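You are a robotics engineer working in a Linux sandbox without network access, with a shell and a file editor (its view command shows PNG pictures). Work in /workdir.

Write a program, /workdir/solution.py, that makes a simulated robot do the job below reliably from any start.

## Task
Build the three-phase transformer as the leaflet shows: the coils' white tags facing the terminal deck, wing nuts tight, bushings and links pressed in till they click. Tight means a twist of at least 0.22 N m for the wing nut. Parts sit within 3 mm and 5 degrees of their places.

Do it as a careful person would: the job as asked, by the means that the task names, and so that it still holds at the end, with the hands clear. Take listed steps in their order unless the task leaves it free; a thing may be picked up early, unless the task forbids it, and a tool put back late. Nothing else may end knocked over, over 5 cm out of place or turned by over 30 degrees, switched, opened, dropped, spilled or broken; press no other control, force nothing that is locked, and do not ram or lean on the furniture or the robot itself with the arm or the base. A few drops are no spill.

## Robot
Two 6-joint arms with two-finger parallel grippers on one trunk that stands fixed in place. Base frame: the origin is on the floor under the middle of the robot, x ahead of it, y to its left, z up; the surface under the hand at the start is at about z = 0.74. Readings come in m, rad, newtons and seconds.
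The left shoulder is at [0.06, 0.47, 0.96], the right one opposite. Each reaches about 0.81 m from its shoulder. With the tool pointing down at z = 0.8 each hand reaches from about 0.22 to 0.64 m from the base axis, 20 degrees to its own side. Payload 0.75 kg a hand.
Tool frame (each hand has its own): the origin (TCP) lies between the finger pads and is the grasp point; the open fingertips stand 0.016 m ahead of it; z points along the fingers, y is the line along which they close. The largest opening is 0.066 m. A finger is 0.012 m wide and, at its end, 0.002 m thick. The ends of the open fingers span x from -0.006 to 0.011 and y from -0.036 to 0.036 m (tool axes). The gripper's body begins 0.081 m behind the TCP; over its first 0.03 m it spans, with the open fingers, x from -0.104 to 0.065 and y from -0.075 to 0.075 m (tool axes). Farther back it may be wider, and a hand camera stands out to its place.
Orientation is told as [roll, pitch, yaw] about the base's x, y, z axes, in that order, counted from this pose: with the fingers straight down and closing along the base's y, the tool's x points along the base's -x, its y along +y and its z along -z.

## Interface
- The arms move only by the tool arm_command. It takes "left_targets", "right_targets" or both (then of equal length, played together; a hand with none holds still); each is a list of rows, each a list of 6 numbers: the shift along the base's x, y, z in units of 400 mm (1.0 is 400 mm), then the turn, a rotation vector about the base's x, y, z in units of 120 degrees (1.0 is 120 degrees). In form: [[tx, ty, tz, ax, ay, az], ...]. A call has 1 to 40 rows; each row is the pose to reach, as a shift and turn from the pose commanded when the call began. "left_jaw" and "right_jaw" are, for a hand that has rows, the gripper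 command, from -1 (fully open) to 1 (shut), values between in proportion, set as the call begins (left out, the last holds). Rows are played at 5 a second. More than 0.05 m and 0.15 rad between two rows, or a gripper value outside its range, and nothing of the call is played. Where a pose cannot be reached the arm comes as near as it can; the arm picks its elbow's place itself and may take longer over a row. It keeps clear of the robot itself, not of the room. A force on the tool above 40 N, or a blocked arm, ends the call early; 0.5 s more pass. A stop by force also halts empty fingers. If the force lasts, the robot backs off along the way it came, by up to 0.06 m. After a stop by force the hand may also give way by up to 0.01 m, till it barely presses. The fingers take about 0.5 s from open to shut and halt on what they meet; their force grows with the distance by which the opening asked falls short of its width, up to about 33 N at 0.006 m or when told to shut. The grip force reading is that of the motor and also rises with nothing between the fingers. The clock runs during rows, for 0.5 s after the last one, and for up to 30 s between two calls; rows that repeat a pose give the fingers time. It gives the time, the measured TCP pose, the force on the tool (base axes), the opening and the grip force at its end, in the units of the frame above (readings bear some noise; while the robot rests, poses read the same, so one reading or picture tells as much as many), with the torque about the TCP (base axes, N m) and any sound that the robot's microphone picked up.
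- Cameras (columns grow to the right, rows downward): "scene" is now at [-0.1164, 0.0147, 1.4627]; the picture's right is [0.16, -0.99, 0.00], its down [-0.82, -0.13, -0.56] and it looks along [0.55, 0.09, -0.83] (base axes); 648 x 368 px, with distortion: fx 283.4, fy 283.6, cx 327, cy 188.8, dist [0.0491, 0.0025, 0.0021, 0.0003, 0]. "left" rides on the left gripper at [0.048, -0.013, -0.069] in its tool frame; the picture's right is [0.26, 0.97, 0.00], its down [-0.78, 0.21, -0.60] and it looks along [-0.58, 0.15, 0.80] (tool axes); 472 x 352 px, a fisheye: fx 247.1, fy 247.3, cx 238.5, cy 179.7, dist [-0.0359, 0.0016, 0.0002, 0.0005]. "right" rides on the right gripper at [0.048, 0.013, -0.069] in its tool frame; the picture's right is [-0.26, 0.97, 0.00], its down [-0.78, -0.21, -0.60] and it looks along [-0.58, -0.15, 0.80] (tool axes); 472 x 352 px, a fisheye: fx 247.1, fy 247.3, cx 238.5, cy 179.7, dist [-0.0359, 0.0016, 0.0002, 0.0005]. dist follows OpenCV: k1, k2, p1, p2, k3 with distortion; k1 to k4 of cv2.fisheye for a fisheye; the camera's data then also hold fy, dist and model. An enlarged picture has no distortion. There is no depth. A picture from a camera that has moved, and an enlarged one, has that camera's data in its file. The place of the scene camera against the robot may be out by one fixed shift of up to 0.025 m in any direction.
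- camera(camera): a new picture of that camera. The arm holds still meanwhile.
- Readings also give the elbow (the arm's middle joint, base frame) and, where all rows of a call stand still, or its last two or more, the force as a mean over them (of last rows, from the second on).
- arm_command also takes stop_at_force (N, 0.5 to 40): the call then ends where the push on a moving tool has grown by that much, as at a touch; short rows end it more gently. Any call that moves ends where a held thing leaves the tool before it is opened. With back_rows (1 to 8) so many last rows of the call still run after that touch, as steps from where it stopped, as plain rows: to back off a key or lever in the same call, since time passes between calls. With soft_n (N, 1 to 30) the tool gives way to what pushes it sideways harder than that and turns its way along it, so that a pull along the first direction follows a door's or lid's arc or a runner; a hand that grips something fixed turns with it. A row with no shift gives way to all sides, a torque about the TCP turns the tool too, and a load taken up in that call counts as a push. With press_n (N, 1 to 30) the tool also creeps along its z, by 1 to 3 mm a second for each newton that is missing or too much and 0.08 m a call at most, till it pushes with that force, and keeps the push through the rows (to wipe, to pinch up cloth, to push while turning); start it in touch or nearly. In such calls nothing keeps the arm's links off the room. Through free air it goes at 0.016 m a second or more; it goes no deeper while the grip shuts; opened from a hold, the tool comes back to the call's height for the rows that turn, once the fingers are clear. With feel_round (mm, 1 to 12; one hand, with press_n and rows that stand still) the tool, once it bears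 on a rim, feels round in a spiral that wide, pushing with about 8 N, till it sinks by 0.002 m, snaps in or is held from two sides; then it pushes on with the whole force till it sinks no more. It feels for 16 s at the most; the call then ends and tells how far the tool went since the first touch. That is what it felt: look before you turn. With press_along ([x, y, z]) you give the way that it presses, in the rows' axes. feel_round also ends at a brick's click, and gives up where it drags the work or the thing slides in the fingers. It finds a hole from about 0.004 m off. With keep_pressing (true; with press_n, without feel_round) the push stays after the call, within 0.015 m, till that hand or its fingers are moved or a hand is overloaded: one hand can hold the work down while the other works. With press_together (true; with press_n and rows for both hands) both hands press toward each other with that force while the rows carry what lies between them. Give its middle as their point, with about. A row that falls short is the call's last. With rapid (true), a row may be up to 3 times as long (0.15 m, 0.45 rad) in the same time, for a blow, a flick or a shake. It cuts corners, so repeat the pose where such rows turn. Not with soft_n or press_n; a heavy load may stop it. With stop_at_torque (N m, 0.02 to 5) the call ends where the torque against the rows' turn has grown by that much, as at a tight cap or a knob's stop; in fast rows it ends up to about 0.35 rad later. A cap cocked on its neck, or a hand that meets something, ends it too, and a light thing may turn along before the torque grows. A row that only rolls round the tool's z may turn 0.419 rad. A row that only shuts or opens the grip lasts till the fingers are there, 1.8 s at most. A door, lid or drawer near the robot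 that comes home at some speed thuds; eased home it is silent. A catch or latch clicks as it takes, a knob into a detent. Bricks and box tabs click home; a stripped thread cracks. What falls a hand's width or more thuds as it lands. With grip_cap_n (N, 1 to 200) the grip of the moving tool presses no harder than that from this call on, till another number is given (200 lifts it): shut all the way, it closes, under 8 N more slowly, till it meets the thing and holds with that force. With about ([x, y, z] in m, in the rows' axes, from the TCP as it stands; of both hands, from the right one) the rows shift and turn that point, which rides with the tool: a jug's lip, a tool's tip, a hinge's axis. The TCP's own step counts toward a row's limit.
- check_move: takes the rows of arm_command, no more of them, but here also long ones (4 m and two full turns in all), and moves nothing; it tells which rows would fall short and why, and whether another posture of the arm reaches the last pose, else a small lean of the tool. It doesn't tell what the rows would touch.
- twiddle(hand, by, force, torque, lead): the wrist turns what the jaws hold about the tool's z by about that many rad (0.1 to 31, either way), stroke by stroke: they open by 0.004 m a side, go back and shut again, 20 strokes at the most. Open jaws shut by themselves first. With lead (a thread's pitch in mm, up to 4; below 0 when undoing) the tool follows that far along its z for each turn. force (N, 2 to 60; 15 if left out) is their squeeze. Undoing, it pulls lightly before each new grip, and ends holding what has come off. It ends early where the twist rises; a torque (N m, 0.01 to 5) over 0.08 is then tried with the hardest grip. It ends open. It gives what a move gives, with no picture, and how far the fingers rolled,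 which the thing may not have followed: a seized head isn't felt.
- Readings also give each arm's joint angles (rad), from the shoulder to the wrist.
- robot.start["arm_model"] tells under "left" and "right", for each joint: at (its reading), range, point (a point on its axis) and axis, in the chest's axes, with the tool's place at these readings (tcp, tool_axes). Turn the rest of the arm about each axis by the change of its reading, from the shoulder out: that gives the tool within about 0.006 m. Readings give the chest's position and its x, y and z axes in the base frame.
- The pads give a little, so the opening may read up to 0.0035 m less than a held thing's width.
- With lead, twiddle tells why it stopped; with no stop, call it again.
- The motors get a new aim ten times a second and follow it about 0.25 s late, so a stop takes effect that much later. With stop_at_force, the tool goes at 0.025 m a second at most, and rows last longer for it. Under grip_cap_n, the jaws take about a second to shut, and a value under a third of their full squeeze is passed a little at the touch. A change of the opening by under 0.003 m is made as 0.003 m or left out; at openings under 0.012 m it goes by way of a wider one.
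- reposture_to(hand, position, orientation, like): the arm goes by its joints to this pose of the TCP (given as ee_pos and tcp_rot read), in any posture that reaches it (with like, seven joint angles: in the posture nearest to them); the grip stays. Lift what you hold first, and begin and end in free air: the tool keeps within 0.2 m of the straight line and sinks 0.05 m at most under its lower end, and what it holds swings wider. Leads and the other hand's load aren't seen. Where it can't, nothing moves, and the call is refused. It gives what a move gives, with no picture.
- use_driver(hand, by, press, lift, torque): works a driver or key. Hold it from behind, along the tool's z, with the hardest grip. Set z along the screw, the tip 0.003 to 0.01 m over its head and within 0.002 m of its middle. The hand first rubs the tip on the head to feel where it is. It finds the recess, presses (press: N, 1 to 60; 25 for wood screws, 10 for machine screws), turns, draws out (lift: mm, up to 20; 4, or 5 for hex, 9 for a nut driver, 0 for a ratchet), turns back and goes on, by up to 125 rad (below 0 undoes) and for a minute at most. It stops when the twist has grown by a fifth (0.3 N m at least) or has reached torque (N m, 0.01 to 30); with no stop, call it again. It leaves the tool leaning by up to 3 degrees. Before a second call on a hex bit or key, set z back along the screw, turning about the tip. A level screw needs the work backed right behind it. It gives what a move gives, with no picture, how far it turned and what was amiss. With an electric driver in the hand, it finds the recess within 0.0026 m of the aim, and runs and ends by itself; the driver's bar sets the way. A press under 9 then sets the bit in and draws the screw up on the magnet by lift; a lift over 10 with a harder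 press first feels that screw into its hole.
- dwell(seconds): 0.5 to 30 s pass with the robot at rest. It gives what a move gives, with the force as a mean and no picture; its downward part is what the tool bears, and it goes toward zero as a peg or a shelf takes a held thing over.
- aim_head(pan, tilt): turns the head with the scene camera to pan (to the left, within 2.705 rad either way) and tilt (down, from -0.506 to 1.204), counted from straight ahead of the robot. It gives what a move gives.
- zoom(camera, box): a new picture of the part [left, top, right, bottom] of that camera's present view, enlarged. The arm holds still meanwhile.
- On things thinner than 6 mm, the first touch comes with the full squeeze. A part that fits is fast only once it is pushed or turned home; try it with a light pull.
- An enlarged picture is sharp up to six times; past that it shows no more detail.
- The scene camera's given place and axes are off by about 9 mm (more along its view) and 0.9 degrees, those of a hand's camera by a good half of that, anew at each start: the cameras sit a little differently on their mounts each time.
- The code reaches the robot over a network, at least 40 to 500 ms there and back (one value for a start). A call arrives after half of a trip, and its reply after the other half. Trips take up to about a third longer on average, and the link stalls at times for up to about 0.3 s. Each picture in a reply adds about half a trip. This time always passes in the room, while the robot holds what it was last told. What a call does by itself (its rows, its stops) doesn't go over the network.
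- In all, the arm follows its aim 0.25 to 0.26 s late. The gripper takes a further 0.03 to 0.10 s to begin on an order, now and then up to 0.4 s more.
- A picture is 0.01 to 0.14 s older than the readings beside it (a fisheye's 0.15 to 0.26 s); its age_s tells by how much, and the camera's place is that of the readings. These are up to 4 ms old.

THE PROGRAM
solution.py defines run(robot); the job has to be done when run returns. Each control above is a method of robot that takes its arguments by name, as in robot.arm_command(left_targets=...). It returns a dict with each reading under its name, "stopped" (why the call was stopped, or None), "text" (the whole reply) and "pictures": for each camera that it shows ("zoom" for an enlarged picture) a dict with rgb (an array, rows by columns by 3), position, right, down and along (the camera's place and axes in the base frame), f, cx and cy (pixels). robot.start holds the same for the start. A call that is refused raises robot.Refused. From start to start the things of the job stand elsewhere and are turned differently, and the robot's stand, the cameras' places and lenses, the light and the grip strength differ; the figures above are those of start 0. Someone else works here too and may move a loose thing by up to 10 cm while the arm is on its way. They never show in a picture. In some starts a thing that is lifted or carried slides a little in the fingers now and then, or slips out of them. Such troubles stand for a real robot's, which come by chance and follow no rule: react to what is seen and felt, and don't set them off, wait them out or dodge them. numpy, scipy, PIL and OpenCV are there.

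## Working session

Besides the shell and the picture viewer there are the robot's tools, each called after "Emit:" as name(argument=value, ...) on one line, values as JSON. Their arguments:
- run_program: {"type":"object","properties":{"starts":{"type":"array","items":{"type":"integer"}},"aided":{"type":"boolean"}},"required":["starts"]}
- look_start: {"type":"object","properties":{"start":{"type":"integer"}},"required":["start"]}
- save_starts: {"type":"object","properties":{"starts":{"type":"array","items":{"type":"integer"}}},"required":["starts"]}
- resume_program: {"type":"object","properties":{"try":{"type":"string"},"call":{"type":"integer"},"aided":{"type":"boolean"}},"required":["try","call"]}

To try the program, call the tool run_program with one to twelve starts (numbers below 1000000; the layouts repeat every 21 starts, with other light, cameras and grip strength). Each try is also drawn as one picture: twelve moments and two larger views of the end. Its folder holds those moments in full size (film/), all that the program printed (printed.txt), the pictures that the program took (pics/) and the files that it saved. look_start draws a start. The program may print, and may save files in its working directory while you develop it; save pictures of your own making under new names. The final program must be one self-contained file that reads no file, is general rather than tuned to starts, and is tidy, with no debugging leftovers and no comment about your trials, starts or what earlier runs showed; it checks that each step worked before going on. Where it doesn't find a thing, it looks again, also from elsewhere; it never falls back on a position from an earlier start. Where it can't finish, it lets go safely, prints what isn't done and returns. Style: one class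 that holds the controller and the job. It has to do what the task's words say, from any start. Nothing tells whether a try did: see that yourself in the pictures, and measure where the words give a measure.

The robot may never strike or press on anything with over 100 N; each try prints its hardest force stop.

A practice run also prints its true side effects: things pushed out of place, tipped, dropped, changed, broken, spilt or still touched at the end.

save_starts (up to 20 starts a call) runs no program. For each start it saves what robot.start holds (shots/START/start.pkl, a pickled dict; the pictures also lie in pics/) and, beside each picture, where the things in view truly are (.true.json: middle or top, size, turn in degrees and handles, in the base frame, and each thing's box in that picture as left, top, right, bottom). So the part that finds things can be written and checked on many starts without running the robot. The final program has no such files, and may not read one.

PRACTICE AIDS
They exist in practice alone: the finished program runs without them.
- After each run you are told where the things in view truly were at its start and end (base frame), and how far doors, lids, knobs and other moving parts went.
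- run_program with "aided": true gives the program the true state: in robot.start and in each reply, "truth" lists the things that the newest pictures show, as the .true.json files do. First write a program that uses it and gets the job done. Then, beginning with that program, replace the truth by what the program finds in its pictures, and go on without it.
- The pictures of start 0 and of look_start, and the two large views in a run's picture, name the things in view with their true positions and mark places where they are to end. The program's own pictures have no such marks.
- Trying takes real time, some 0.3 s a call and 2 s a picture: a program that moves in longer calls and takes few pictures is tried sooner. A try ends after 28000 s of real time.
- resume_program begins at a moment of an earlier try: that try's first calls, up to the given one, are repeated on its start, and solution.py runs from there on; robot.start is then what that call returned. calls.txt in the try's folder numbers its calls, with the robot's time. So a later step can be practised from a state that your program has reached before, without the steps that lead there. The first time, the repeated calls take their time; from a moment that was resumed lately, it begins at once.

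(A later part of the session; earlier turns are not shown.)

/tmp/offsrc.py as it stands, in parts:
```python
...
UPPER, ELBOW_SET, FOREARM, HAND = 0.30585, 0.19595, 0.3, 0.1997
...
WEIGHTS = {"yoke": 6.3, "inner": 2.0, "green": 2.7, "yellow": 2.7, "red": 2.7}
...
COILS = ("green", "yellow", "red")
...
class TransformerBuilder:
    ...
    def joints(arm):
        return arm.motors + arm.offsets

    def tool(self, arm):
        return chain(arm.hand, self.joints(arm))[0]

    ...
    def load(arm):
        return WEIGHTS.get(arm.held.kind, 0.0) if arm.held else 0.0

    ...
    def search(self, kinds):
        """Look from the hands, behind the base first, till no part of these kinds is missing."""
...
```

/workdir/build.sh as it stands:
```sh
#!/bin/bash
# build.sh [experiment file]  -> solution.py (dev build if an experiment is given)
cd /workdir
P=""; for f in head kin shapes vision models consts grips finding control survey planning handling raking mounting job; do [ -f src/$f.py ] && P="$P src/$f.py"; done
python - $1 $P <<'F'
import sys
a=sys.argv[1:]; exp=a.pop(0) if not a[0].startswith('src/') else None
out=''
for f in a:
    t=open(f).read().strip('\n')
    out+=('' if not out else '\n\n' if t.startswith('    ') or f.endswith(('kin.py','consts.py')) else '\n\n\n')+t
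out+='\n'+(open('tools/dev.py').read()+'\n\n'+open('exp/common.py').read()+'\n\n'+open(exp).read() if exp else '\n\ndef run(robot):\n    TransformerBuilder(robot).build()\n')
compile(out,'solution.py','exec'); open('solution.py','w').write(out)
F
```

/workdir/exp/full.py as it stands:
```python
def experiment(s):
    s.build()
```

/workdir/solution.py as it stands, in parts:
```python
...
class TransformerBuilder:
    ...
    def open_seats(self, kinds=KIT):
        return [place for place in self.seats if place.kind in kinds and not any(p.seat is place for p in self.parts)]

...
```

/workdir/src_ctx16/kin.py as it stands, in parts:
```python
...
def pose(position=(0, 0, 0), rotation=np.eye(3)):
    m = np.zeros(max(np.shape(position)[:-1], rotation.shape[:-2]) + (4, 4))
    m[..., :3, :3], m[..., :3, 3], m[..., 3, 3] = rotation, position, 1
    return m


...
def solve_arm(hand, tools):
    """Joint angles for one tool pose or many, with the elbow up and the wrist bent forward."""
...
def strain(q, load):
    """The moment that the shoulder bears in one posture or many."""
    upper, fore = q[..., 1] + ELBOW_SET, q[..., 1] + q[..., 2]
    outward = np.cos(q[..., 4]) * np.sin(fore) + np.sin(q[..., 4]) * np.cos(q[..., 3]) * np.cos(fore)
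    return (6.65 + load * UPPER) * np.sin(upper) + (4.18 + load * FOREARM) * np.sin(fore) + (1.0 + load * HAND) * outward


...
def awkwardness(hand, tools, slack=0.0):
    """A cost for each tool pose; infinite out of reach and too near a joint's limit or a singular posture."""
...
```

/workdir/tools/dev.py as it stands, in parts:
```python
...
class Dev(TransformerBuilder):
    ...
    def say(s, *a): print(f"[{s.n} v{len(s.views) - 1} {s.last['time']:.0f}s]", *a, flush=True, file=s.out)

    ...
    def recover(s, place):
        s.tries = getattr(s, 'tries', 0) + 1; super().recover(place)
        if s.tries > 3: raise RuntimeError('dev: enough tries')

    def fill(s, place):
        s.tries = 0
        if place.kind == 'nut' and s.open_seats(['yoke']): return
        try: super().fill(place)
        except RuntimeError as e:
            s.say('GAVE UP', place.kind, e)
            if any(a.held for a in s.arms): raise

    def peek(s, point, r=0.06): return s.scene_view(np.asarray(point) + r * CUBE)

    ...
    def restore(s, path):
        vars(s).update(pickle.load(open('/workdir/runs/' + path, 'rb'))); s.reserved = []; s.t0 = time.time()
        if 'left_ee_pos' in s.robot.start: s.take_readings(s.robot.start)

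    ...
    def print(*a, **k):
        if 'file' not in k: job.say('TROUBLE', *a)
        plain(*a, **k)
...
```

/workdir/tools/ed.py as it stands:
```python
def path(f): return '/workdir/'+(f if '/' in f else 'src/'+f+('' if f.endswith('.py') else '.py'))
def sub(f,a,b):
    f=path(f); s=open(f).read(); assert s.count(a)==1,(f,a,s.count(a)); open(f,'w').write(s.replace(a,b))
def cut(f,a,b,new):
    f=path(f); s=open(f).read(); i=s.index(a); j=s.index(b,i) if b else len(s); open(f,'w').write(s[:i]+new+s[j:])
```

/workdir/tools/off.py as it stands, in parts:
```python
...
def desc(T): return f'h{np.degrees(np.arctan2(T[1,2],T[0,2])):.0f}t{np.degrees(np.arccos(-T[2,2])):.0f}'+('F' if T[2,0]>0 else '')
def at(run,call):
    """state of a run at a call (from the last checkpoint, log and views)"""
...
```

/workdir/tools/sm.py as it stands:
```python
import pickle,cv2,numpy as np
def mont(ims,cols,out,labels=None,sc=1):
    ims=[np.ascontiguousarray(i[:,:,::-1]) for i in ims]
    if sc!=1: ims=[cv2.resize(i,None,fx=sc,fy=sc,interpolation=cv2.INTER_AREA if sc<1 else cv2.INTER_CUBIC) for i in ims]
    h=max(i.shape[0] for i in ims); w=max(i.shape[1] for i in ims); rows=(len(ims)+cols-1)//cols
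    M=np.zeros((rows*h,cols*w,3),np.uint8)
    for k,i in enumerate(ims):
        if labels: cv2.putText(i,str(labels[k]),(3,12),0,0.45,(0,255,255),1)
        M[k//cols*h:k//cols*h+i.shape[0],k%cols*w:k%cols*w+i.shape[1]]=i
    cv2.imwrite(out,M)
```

```bash
cd /workdir && sed -n '1,36p;41,142p' src/kin.py; cat > tools/s20.py <<'E'
from off import *
s=at('038_start95',952); a=s.arms[0]; T=s.tool(a); print(s.joints(a),'strain',strain(s.joints(a),2.7),a.strength,desc(T))
for dz in (-0.01,0,0.004,0.008,0.016,0.03):
    t=pose(dz*Z)@T; q=solve_arm('left',t); print(dz,q,awkwardness('left',t),awkwardness('left',t,0.12),strain(q,2.7))
E
cd tools && python s20.py
```

```text
# ---------------------------------------------------------------- frames

X, Y, Z = np.eye(3)
DOWN = np.diag([-1.0, 1.0, -1.0])


def turn(vector):
    return Rotation.from_rotvec(vector).as_matrix()


def turn_of(matrix):
    return Rotation.from_matrix(matrix[:3, :3]).as_rotvec()


def spin(axis, angle):
    c, s = np.cos(angle), np.sin(angle)
    i, j = (axis + 1) % 3, (axis + 2) % 3
    m = np.zeros(np.shape(angle) + (3, 3))
    m[..., axis, axis], m[..., i, i], m[..., i, j], m[..., j, i], m[..., j, j] = 1, c, -s, s, c
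    return m


def pose(position=(0, 0, 0), rotation=np.eye(3)):
    m = np.zeros(max(np.shape(position)[:-1], rotation.shape[:-2]) + (4, 4))
    m[..., :3, :3], m[..., :3, 3], m[..., 3, 3] = rotation, position, 1
    return m


def inverse(m):
    return pose(-m[:3, :3].T @ m[:3, 3], m[:3, :3].T)


def apply(m, points):
    return np.asarray(points) @ m[:3, :3].T + m[:3, 3]


def wrap(angle):
    return (angle + np.pi) % (2 * np.pi) - np.pi


def aimed(yaw, tilt):
    """Tool axes for fingers that lean by tilt from straight down toward the heading yaw."""
    return spin(2, yaw) @ spin(1, -tilt) @ DOWN


# ---------------------------------------------------------------- arms

SIDE = {"left": -1.0, "right": 1.0}
SHOULDER = {"left": np.array([0.06, 0.47, 0.96]), "right": np.array([0.06, -0.47, 0.96])}
UPPER, ELBOW_SET, FOREARM, HAND = 0.30585, 0.19595, 0.3, 0.1997
LOW = np.array([-3.054, -1.815, 0.035, -3.054, -1.833, -3.054])
HIGH = np.array([3.054, 1.222, 3.107, 3.054, 2.199, 3.054])
STIFFNESS = np.array([43.0, 265.0, 227.0, 78.0, 37.0, 10.4])
PLAY = np.array([1.0, 3.9, 0.6, 2.5, 2.5, 3.5]) * 1e-3
RUB = np.array([0.0, 0.5, 0.7, 0.0, 0.0, 0.0])


def chain(hand, q):
    """Tool pose, and a point and the direction of each joint's axis."""
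    s, start = SIDE[hand], SHOULDER[hand]
    r1 = spin(2, s * q[0])
    elbow = start + r1 @ spin(1, q[1] + ELBOW_SET) @ Z * UPPER
    r3 = r1 @ spin(1, q[1] + q[2])
    wrist = elbow + r3[:, 2] * FOREARM
    r4 = r3 @ spin(2, s * q[3])
    r6 = r4 @ spin(1, q[4]) @ spin(2, s * q[5])
    points = np.array([start, start, elbow, wrist, wrist, wrist])
    axes = np.array([s * Z, r1[:, 1], r1[:, 1], s * r3[:, 2], r4[:, 1], s * r6[:, 2]])
    return pose(wrist + r6[:, 2] * HAND, r6), points, axes


def solve_arm(hand, tools):
    """Joint angles for one tool pose or many, with the elbow up and the wrist bent forward."""
    s = SIDE[hand]
    v = tools[..., :3, 3] - tools[..., :3, 2] * HAND - SHOULDER[hand]
    far = np.linalg.norm(v, axis=-1)
    bend = np.arccos(np.clip((far ** 2 - UPPER ** 2 - FOREARM ** 2) / (2 * UPPER * FOREARM), -1, 1))
    heading = np.arctan2(v[..., 1], v[..., 0])
    lean = np.arccos(v[..., 2] / far) - np.arctan2(FOREARM * np.sin(bend), UPPER + FOREARM * np.cos(bend))
    m = np.swapaxes(spin(2, heading) @ spin(1, lean + bend), -1, -2) @ tools[..., :3, :3]
    return np.stack([s * heading, lean - ELBOW_SET, bend + ELBOW_SET, s * np.arctan2(m[..., 1, 2], m[..., 0, 2]),
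                     np.arccos(np.clip(m[..., 2, 2], -1, 1)), s * np.arctan2(m[..., 2, 1], -m[..., 2, 0])], -1)


def jacobian(hand, q, point=None):
    tool, points, axes = chain(hand, q)
    return np.vstack([np.cross(axes, (tool[:3, 3] if point is None else point) - points).T, axes.T])


def droop(hand, q, load=0.0):
    """How far the weight of the arm and its load bends each soft joint, and the play that friction leaves it."""
    tool, points, axes = chain(hand, q)
    weights = [(points[2], 2, 14.0), (points[3] + 0.08 * tool[:3, 2], 6, 5.0), (tool[:3, 3], 6, load)]
    bent = sum((np.cross(at - points, -weight * Z) * axes).sum(1) * (np.arange(6) < bearers)
               for at, bearers, weight in weights) / STIFFNESS
    return bent, PLAY + RUB * np.abs(bent)


def strain(q, load):
    """The moment that the shoulder bears in one posture or many."""
    upper, fore = q[..., 1] + ELBOW_SET, q[..., 1] + q[..., 2]
    outward = np.cos(q[..., 4]) * np.sin(fore) + np.sin(q[..., 4]) * np.cos(q[..., 3]) * np.cos(fore)
    return (6.65 + load * UPPER) * np.sin(upper) + (4.18 + load * FOREARM) * np.sin(fore) + (1.0 + load * HAND) * outward


def shoulder_held(hand, q, angle):
    """The posture with the shoulder at this angle instead, and the tool at the same height and slant."""
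    height = UPPER * (np.cos(q[1] + ELBOW_SET) - np.cos(angle + ELBOW_SET)) + FOREARM * np.cos(q[1] + q[2])
    other = np.r_[q[0], angle, np.arccos(np.clip(height / FOREARM, -1, 1)) - angle, q[3:]]
    tool, points, _ = chain(hand, q)
    return solve_arm(hand, pose(chain(hand, other)[1][3] - points[3]) @ tool)


def awkwardness(hand, tools, slack=0.0):
    """A cost for each tool pose; infinite out of reach and too near a joint's limit or a singular posture."""
    q = solve_arm(hand, tools)
    bend, wrist = q[..., 2] - ELBOW_SET, q[..., 4]
    room = (np.minimum(q - LOW, HIGH - q) * [1, 4, 1, 1, 1, 1]).min(-1)
    cost = 3 * np.maximum(0.6 - bend, 0) + 2 * np.maximum(0.5 - wrist, 0) + 2 * np.maximum(0.4 - room, 0)
    return np.where(np.minimum(np.minimum(bend, wrist) - 0.1, room) < 0.15 - slack, np.inf, cost + 0.1 * q[..., 3] ** 2)


def permitted(q):
    """The nearest posture that keeps off the joints' limits, the stretched elbow and the straight wrist."""
    return np.clip(q, np.maximum(LOW + 0.1, [-4, -4, 0.4, -4, 0.2, -4]), HIGH - [0.1, 0.0, 0.1, 0.1, 0.1, 0.1])


def between(first, last, share):
    """The pose that share of the way from first to last."""
    return pose(first[:3, 3] + share * (last - first)[:3, 3],
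                turn(share * turn_of(last[:3, :3] @ first[:3, :3].T)) @ first[:3, :3])


def joint_steps(hand, first, last, stride=0.028, swing=0.11):
    """Joint angles on the straight way between two postures, so close that the tool makes short steps."""
    rates = [jacobian(hand, first + share * (last - first)) @ (last - first) for share in (0, 0.25, 0.5, 0.75, 1)]
    count = int(max(max(np.linalg.norm(r[:3]) / stride, np.linalg.norm(r[3:]) / swing) for r in rates)) + 1
    return [first + (last - first) * (i + 1) / count for i in range(count)]
[0.582 1.093 0.381 0.438 1.298 2.378] strain 12.690368216587157 12.2 h-83t33F
-0.01 [0.582 1.081 0.437 0.444 1.257 2.358] inf 1.0963658433774068 12.682550345037313
0 [0.582 1.093 0.381 0.438 1.298 2.378] inf 1.3731379402171044 12.69036821658716
0.004 [0.582 1.101 0.351 0.436 1.317 2.387] inf 1.5226793260485987 12.695820839708983
0.008 [0.582 1.114 0.312 0.433 1.341 2.399] inf inf 12.703837356295573
0.016 [0.582 1.159 0.196 0.427 1.406 2.429] inf inf 12.718501675357164
0.03 [0.582 1.136 0.196 0.425 1.427 2.438] inf inf 12.65544719989852
```

```bash
cd /workdir/tools && cat > s21.py <<'E'
from off import *
import glob,re
rows=[]
for d in sorted(glob.glob('/workdir/runs/03[1-8]_start*/say.txt')):
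    L=open(d).read().split('\n'); G=None
    for i,l in enumerate(L):
        m=re.search(r'MOVE (\w+) (\w+) seat d(\d+) L(\S+) ([\d.]+)',l)
        if not m: continue
        j=next((j for j in range(i+1,len(L)) if 'MOVE' in L[j] or 'TROUBLE' in L[j] or 'INSPECT' in L[j]),len(L)-1)
        seats=[x for x in L[i:j] if '  seat ' in x]
        if not seats: continue
        G=G or pickle.load(open(d[:-7]+'log.pkl','rb')); n=int(seats[0][1:].split()[0]); q=G[n-1]['motors'][m.group(2)=='right']
        ok='INSPECT' in L[j] and 'True' in L[j]
        rows.append((m.group(1),float(m.group(5)),strain(q,WEIGHTS.get(m.group(1),0)),q[2]-ELBOW_SET,len(seats),ok,d.split('/')[-2],L[j].split('] ',1)[1][:60]))
for kinds in (('ring',),('inner',),COILS,('yoke',),('nut',),('bushing',),('link',)):
    R=[r for r in rows if r[0] in kinds]; print(kinds,len(R),'ok',sum(r[5] for r in R),'tries',np.bincount([r[4] for r in R]))
    for r in R:
        if not r[5] or r[4]>2: print('    ',r[0],r[1],round(r[2],1),round(r[3],2),*r[4:])
R=[r for r in rows if r[0] in COILS]
for lo,hi in ((0,11.5),(11.5,12),(12,12.4),(12.4,14)): print(lo,hi,[(sum(r[5] for r in S),len(S),round(np.mean([r[4] for r in S]),1)) for S in [[r for r in R if lo<=r[2]<hi]] if S])
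E
python s21.py | cut -c1-150
```

```text
('ring',) 77 ok 77 tries [ 0 68  8  1]
     ring 6.7 10.9 0.59 3 True 032_start25 INSPECT ring True 0.84 [ 0.  -0.6 -0.2] [-0.1 -0.1 -0. ] []
('inner',) 76 ok 75 tries [ 0 71  5]
     inner 2.7 11.2 0.94 2 False 038_start95 INSPECT inner False 0.42 [0. 0. 0.] [0. 0. 0.] []
('green', 'yellow', 'red') 76 ok 69 tries [ 0 64 10  2]
     green 5.3 12.5 0.5 1 False 031_start9 INSPECT green False 0.75 [ 0.2 -0.6 -0.2] [-0.   0.3  4.1] [
     green 2.9 11.8 0.78 1 False 032_start10 INSPECT green False 0.73 [ 0.2 -0.1  0.2] [ 0.2  0.3 -4.4] [
     green 2.8 11.6 0.85 3 True 032_start21 INSPECT green True 0.75 [ 0.3  0.1 -0.4] [ 0.1  0.5 -1.1] []
     green 2.9 11.8 0.74 1 False 033_start14 INSPECT green False 0.76 [ 0.2  0.1 -1.3] [ 0.3  0.6 -5.7] [
     red 2.8 11.5 0.85 1 False 033_start19 INSPECT red False 0.82 [ 0.9  2.  -0.3] [ 0.1  0.7 -5.5] []
     red 5.0 11.1 1.03 2 False 038_start60 INSPECT red False 0.8 [ 0.3 -0.5  0.4] [ 0.3  0.1 11.7] []
     green 4.0 12.6 0.26 3 False 038_start95 TROUBLE green: the hand did not rise
     red 2.9 11.8 0.85 1 False 038_start95 INSPECT red False 0.5 [ 0.3 -1.2 -1.5] [179.7   8.4   0.6] [
('yoke',) 23 ok 23 tries [ 0 18  3  0  2]
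     yoke 3.8 14.1 0.69 4 True 033_start17 INSPECT yoke True 0.79 [ 0.  -0.2 -0.4] [-1.  -0.2 -1.4] []
     yoke 14.9 14.7 0.5 4 True 033_start19 INSPECT yoke True 0.8 [-0.   0.  -0.3] [-0.1 -0.2  0.5] []
('nut',) 44 ok 38 tries [ 0 40  2  0  0  2]
     nut 2.6 11.1 0.43 1 False 031_start9 TROUBLE nut: the part slipped out of the fingers
     nut 2.7 9.6 1.16 5 True 032_start25 INSPECT nut True 0.85 [-0.2 -0.1 -0.2] [ 0.5  0.6 96.9] []
     nut 2.7 8.4 1.56 5 True 033_start14 INSPECT nut True 0.89 [-0.2 -0.2 -0.1] [ 0.8  0.2 86. ] []
     nut 2.7 10.4 0.54 1 False 033_start17 INSPECT nut False 0.63 [-0.1 -0.3 -0.1] [4.3 1.6 1.1] []
     nut 2.6 8.4 1.48 1 False 036_start39 TROUBLE nut: the part slipped out of the fingers
     nut 2.7 10.4 0.89 1 False 036_start40 TROUBLE nut: the nut is not on its stud
     nut 2.6 10.9 0.28 1 False 036_start40 TROUBLE nut: the part slipped out of the fingers
     nut 2.7 8.5 1.46 1 False 038_start60 TROUBLE nut: the part slipped out of the fingers
('bushing',) 79 ok 76 tries [ 0 51 10  8  3  5  0  0  1  1]
     bushing 2.8 9.8 1.07 5 False 031_start9 INSPECT bushing False 0.56 [-0.3 -0.2  2. ] [-0.   0.8 -0. ]
     bushing 2.6 10.5 0.74 9 False 032_start11 TROUBLE bushing: the part does not go in
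     bushing 2.7 10.0 0.9 3 True 032_start11 INSPECT bushing True 0.58 [-0.2  0.2  0.4] [0.2 1.  0. ] []
     bushing 2.7 10.4 0.8 4 True 032_start12 INSPECT bushing True 0.59 [-0.2 -0.   0.2] [-0.  1. -0.] []
     bushing 2.7 10.1 0.75 3 True 033_start14 INSPECT bushing True 0.57 [-0.2  0.2  0.3] [ 0.3  1.2 -0. ] 
     bushing 2.8 10.0 1.02 4 True 033_start14 INSPECT bushing True 0.57 [-0.2  0.1  0.4] [0.2 1.3 0. ] []
     bushing 2.7 8.9 1.32 5 True 033_start14 INSPECT bushing True 0.58 [-0.2  0.3  0.1] [0.4 1.1 0. ] []
     bushing 2.7 9.9 1.0 3 True 033_start15 INSPECT bushing True 0.59 [-0.2 -0.1  0.2] [-0.   0.9 -0. ] 
     bushing 2.7 10.4 0.83 5 True 033_start18 INSPECT bushing True 0.61 [-0.2  0.1  0.3] [ 0.2  1.1 -0. ] 
     bushing 2.8 8.9 1.35 4 True 033_start18 INSPECT bushing True 0.63 [-0.2  0.3  0.3] [0.3 0.9 0. ] []
     bushing 2.7 10.3 0.95 5 True 033_start19 INSPECT bushing True 0.59 [-0.2 -0.1  0.2] [ 0.1  1.  -0. ] 
     bushing 2.8 9.9 1.03 5 True 033_start20 INSPECT bushing True 0.58 [-0.2 -0.   0.2] [-0.   1.1  0. ] 
     bushing 2.7 10.3 0.75 3 True 036_start32 INSPECT bushing True 0.57 [-0.2  0.1  0.3] [-0.1  1.  -0. ] 
     bushing 2.6 10.2 0.73 3 True 036_start35 INSPECT bushing True 0.61 [-0.3 -0.1  0.5] [0.3 0.9 0. ] []
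     bushing 2.9 9.0 1.31 8 False 036_start36 INSPECT bushing False 0.55 [-0.2  0.2  1.6] [0.2 1.1 0. ] []
     bushing 2.7 8.6 1.41 3 True 036_start39 INSPECT bushing True 0.55 [-0.1  0.3  0.5] [0.4 1.1 0. ] []
     bushing 2.8 8.6 1.42 3 True 038_start60 INSPECT bushing True 0.56 [-0.2  0.1  0.3] [0.3 1.  0. ] []
     bushing 2.7 9.4 1.16 3 True 038_start95 INSPECT bushing True 0.63 [-0.2 -0.2  0.6] [-0.1  0.9  0. ] 
('link',) 56 ok 52 tries [ 0 40  5  3  2  0  2  0  0  3  0  1]
     link 2.6 10.4 0.84 9 False 031_start25 TROUBLE link: the part does not go in
     link 2.7 10.4 0.81 3 True 031_start25 INSPECT link True 0.63 [-0.  -0.2 -0.4] [-0.4 -0.2  0. ] [('
     link 2.7 9.1 1.3 3 True 031_start7 INSPECT link True 0.65 [-0.2 -0.  -0.1] [-0.2 -1.6  0.8] []
     link 2.7 9.6 1.15 6 True 032_start12 INSPECT link True 0.66 [ 0.1  0.  -0.5] [-0.7 -1.8 -0.3] []
     link 3.2 10.6 0.67 6 True 032_start13 INSPECT link True 0.65 [ 0.  -0.2 -0.6] [0.4 0.3 0.9] []
     link 2.7 9.0 1.35 3 True 032_start21 INSPECT link True 0.61 [-0.   0.1 -0.6] [-0.3 -0.4  0.7] []
     link 3.0 8.0 1.66 4 True 032_start21 INSPECT link True 0.63 [-0.1  0.1 -0.4] [-1.1 -1.3  0.5] []
     link 2.8 9.7 1.11 11 False 033_start16 TROUBLE link: the part does not go in
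     link 2.7 9.9 0.99 9 False 033_start19 TROUBLE link: the part does not go in
     link 2.8 8.1 1.61 9 False 036_start36 TROUBLE link: the part does not go in
     link 2.8 9.1 1.31 4 True 038_start60 INSPECT link True 0.63 [-0.2 -0.1 -0.3] [-0.7 -0.6  0.6] []
0 11.5 [(15, 16, np.float64(1.1))]
11.5 12 [(26, 30, np.float64(1.2))]
12 12.4 [(12, 12, np.float64(1.1))]
12.4 14 [(16, 18, np.float64(1.3))]
```

```bash
cd /workdir/tools && python - <<'E'
from ed import *
cut('tools/dev.py',"        if place.kind == 'nut' and s.open_seats(['yoke']): return","    def peek(","        super().fill(place)\n\n")
sub('tools/dev.py','s.tries > 3','s.tries > 6')
sub('tools/dev.py',"s.reserved = []; s.t0","s.reserved = []; s.shunned = []; s.t0")
E
cd .. && ./build.sh exp/full.py && python -m pyflakes solution.py 2>/dev/null | head; df -h /workdir | tail -1
```

```text
/dev/vda        252G   17G   65G  20% /
```

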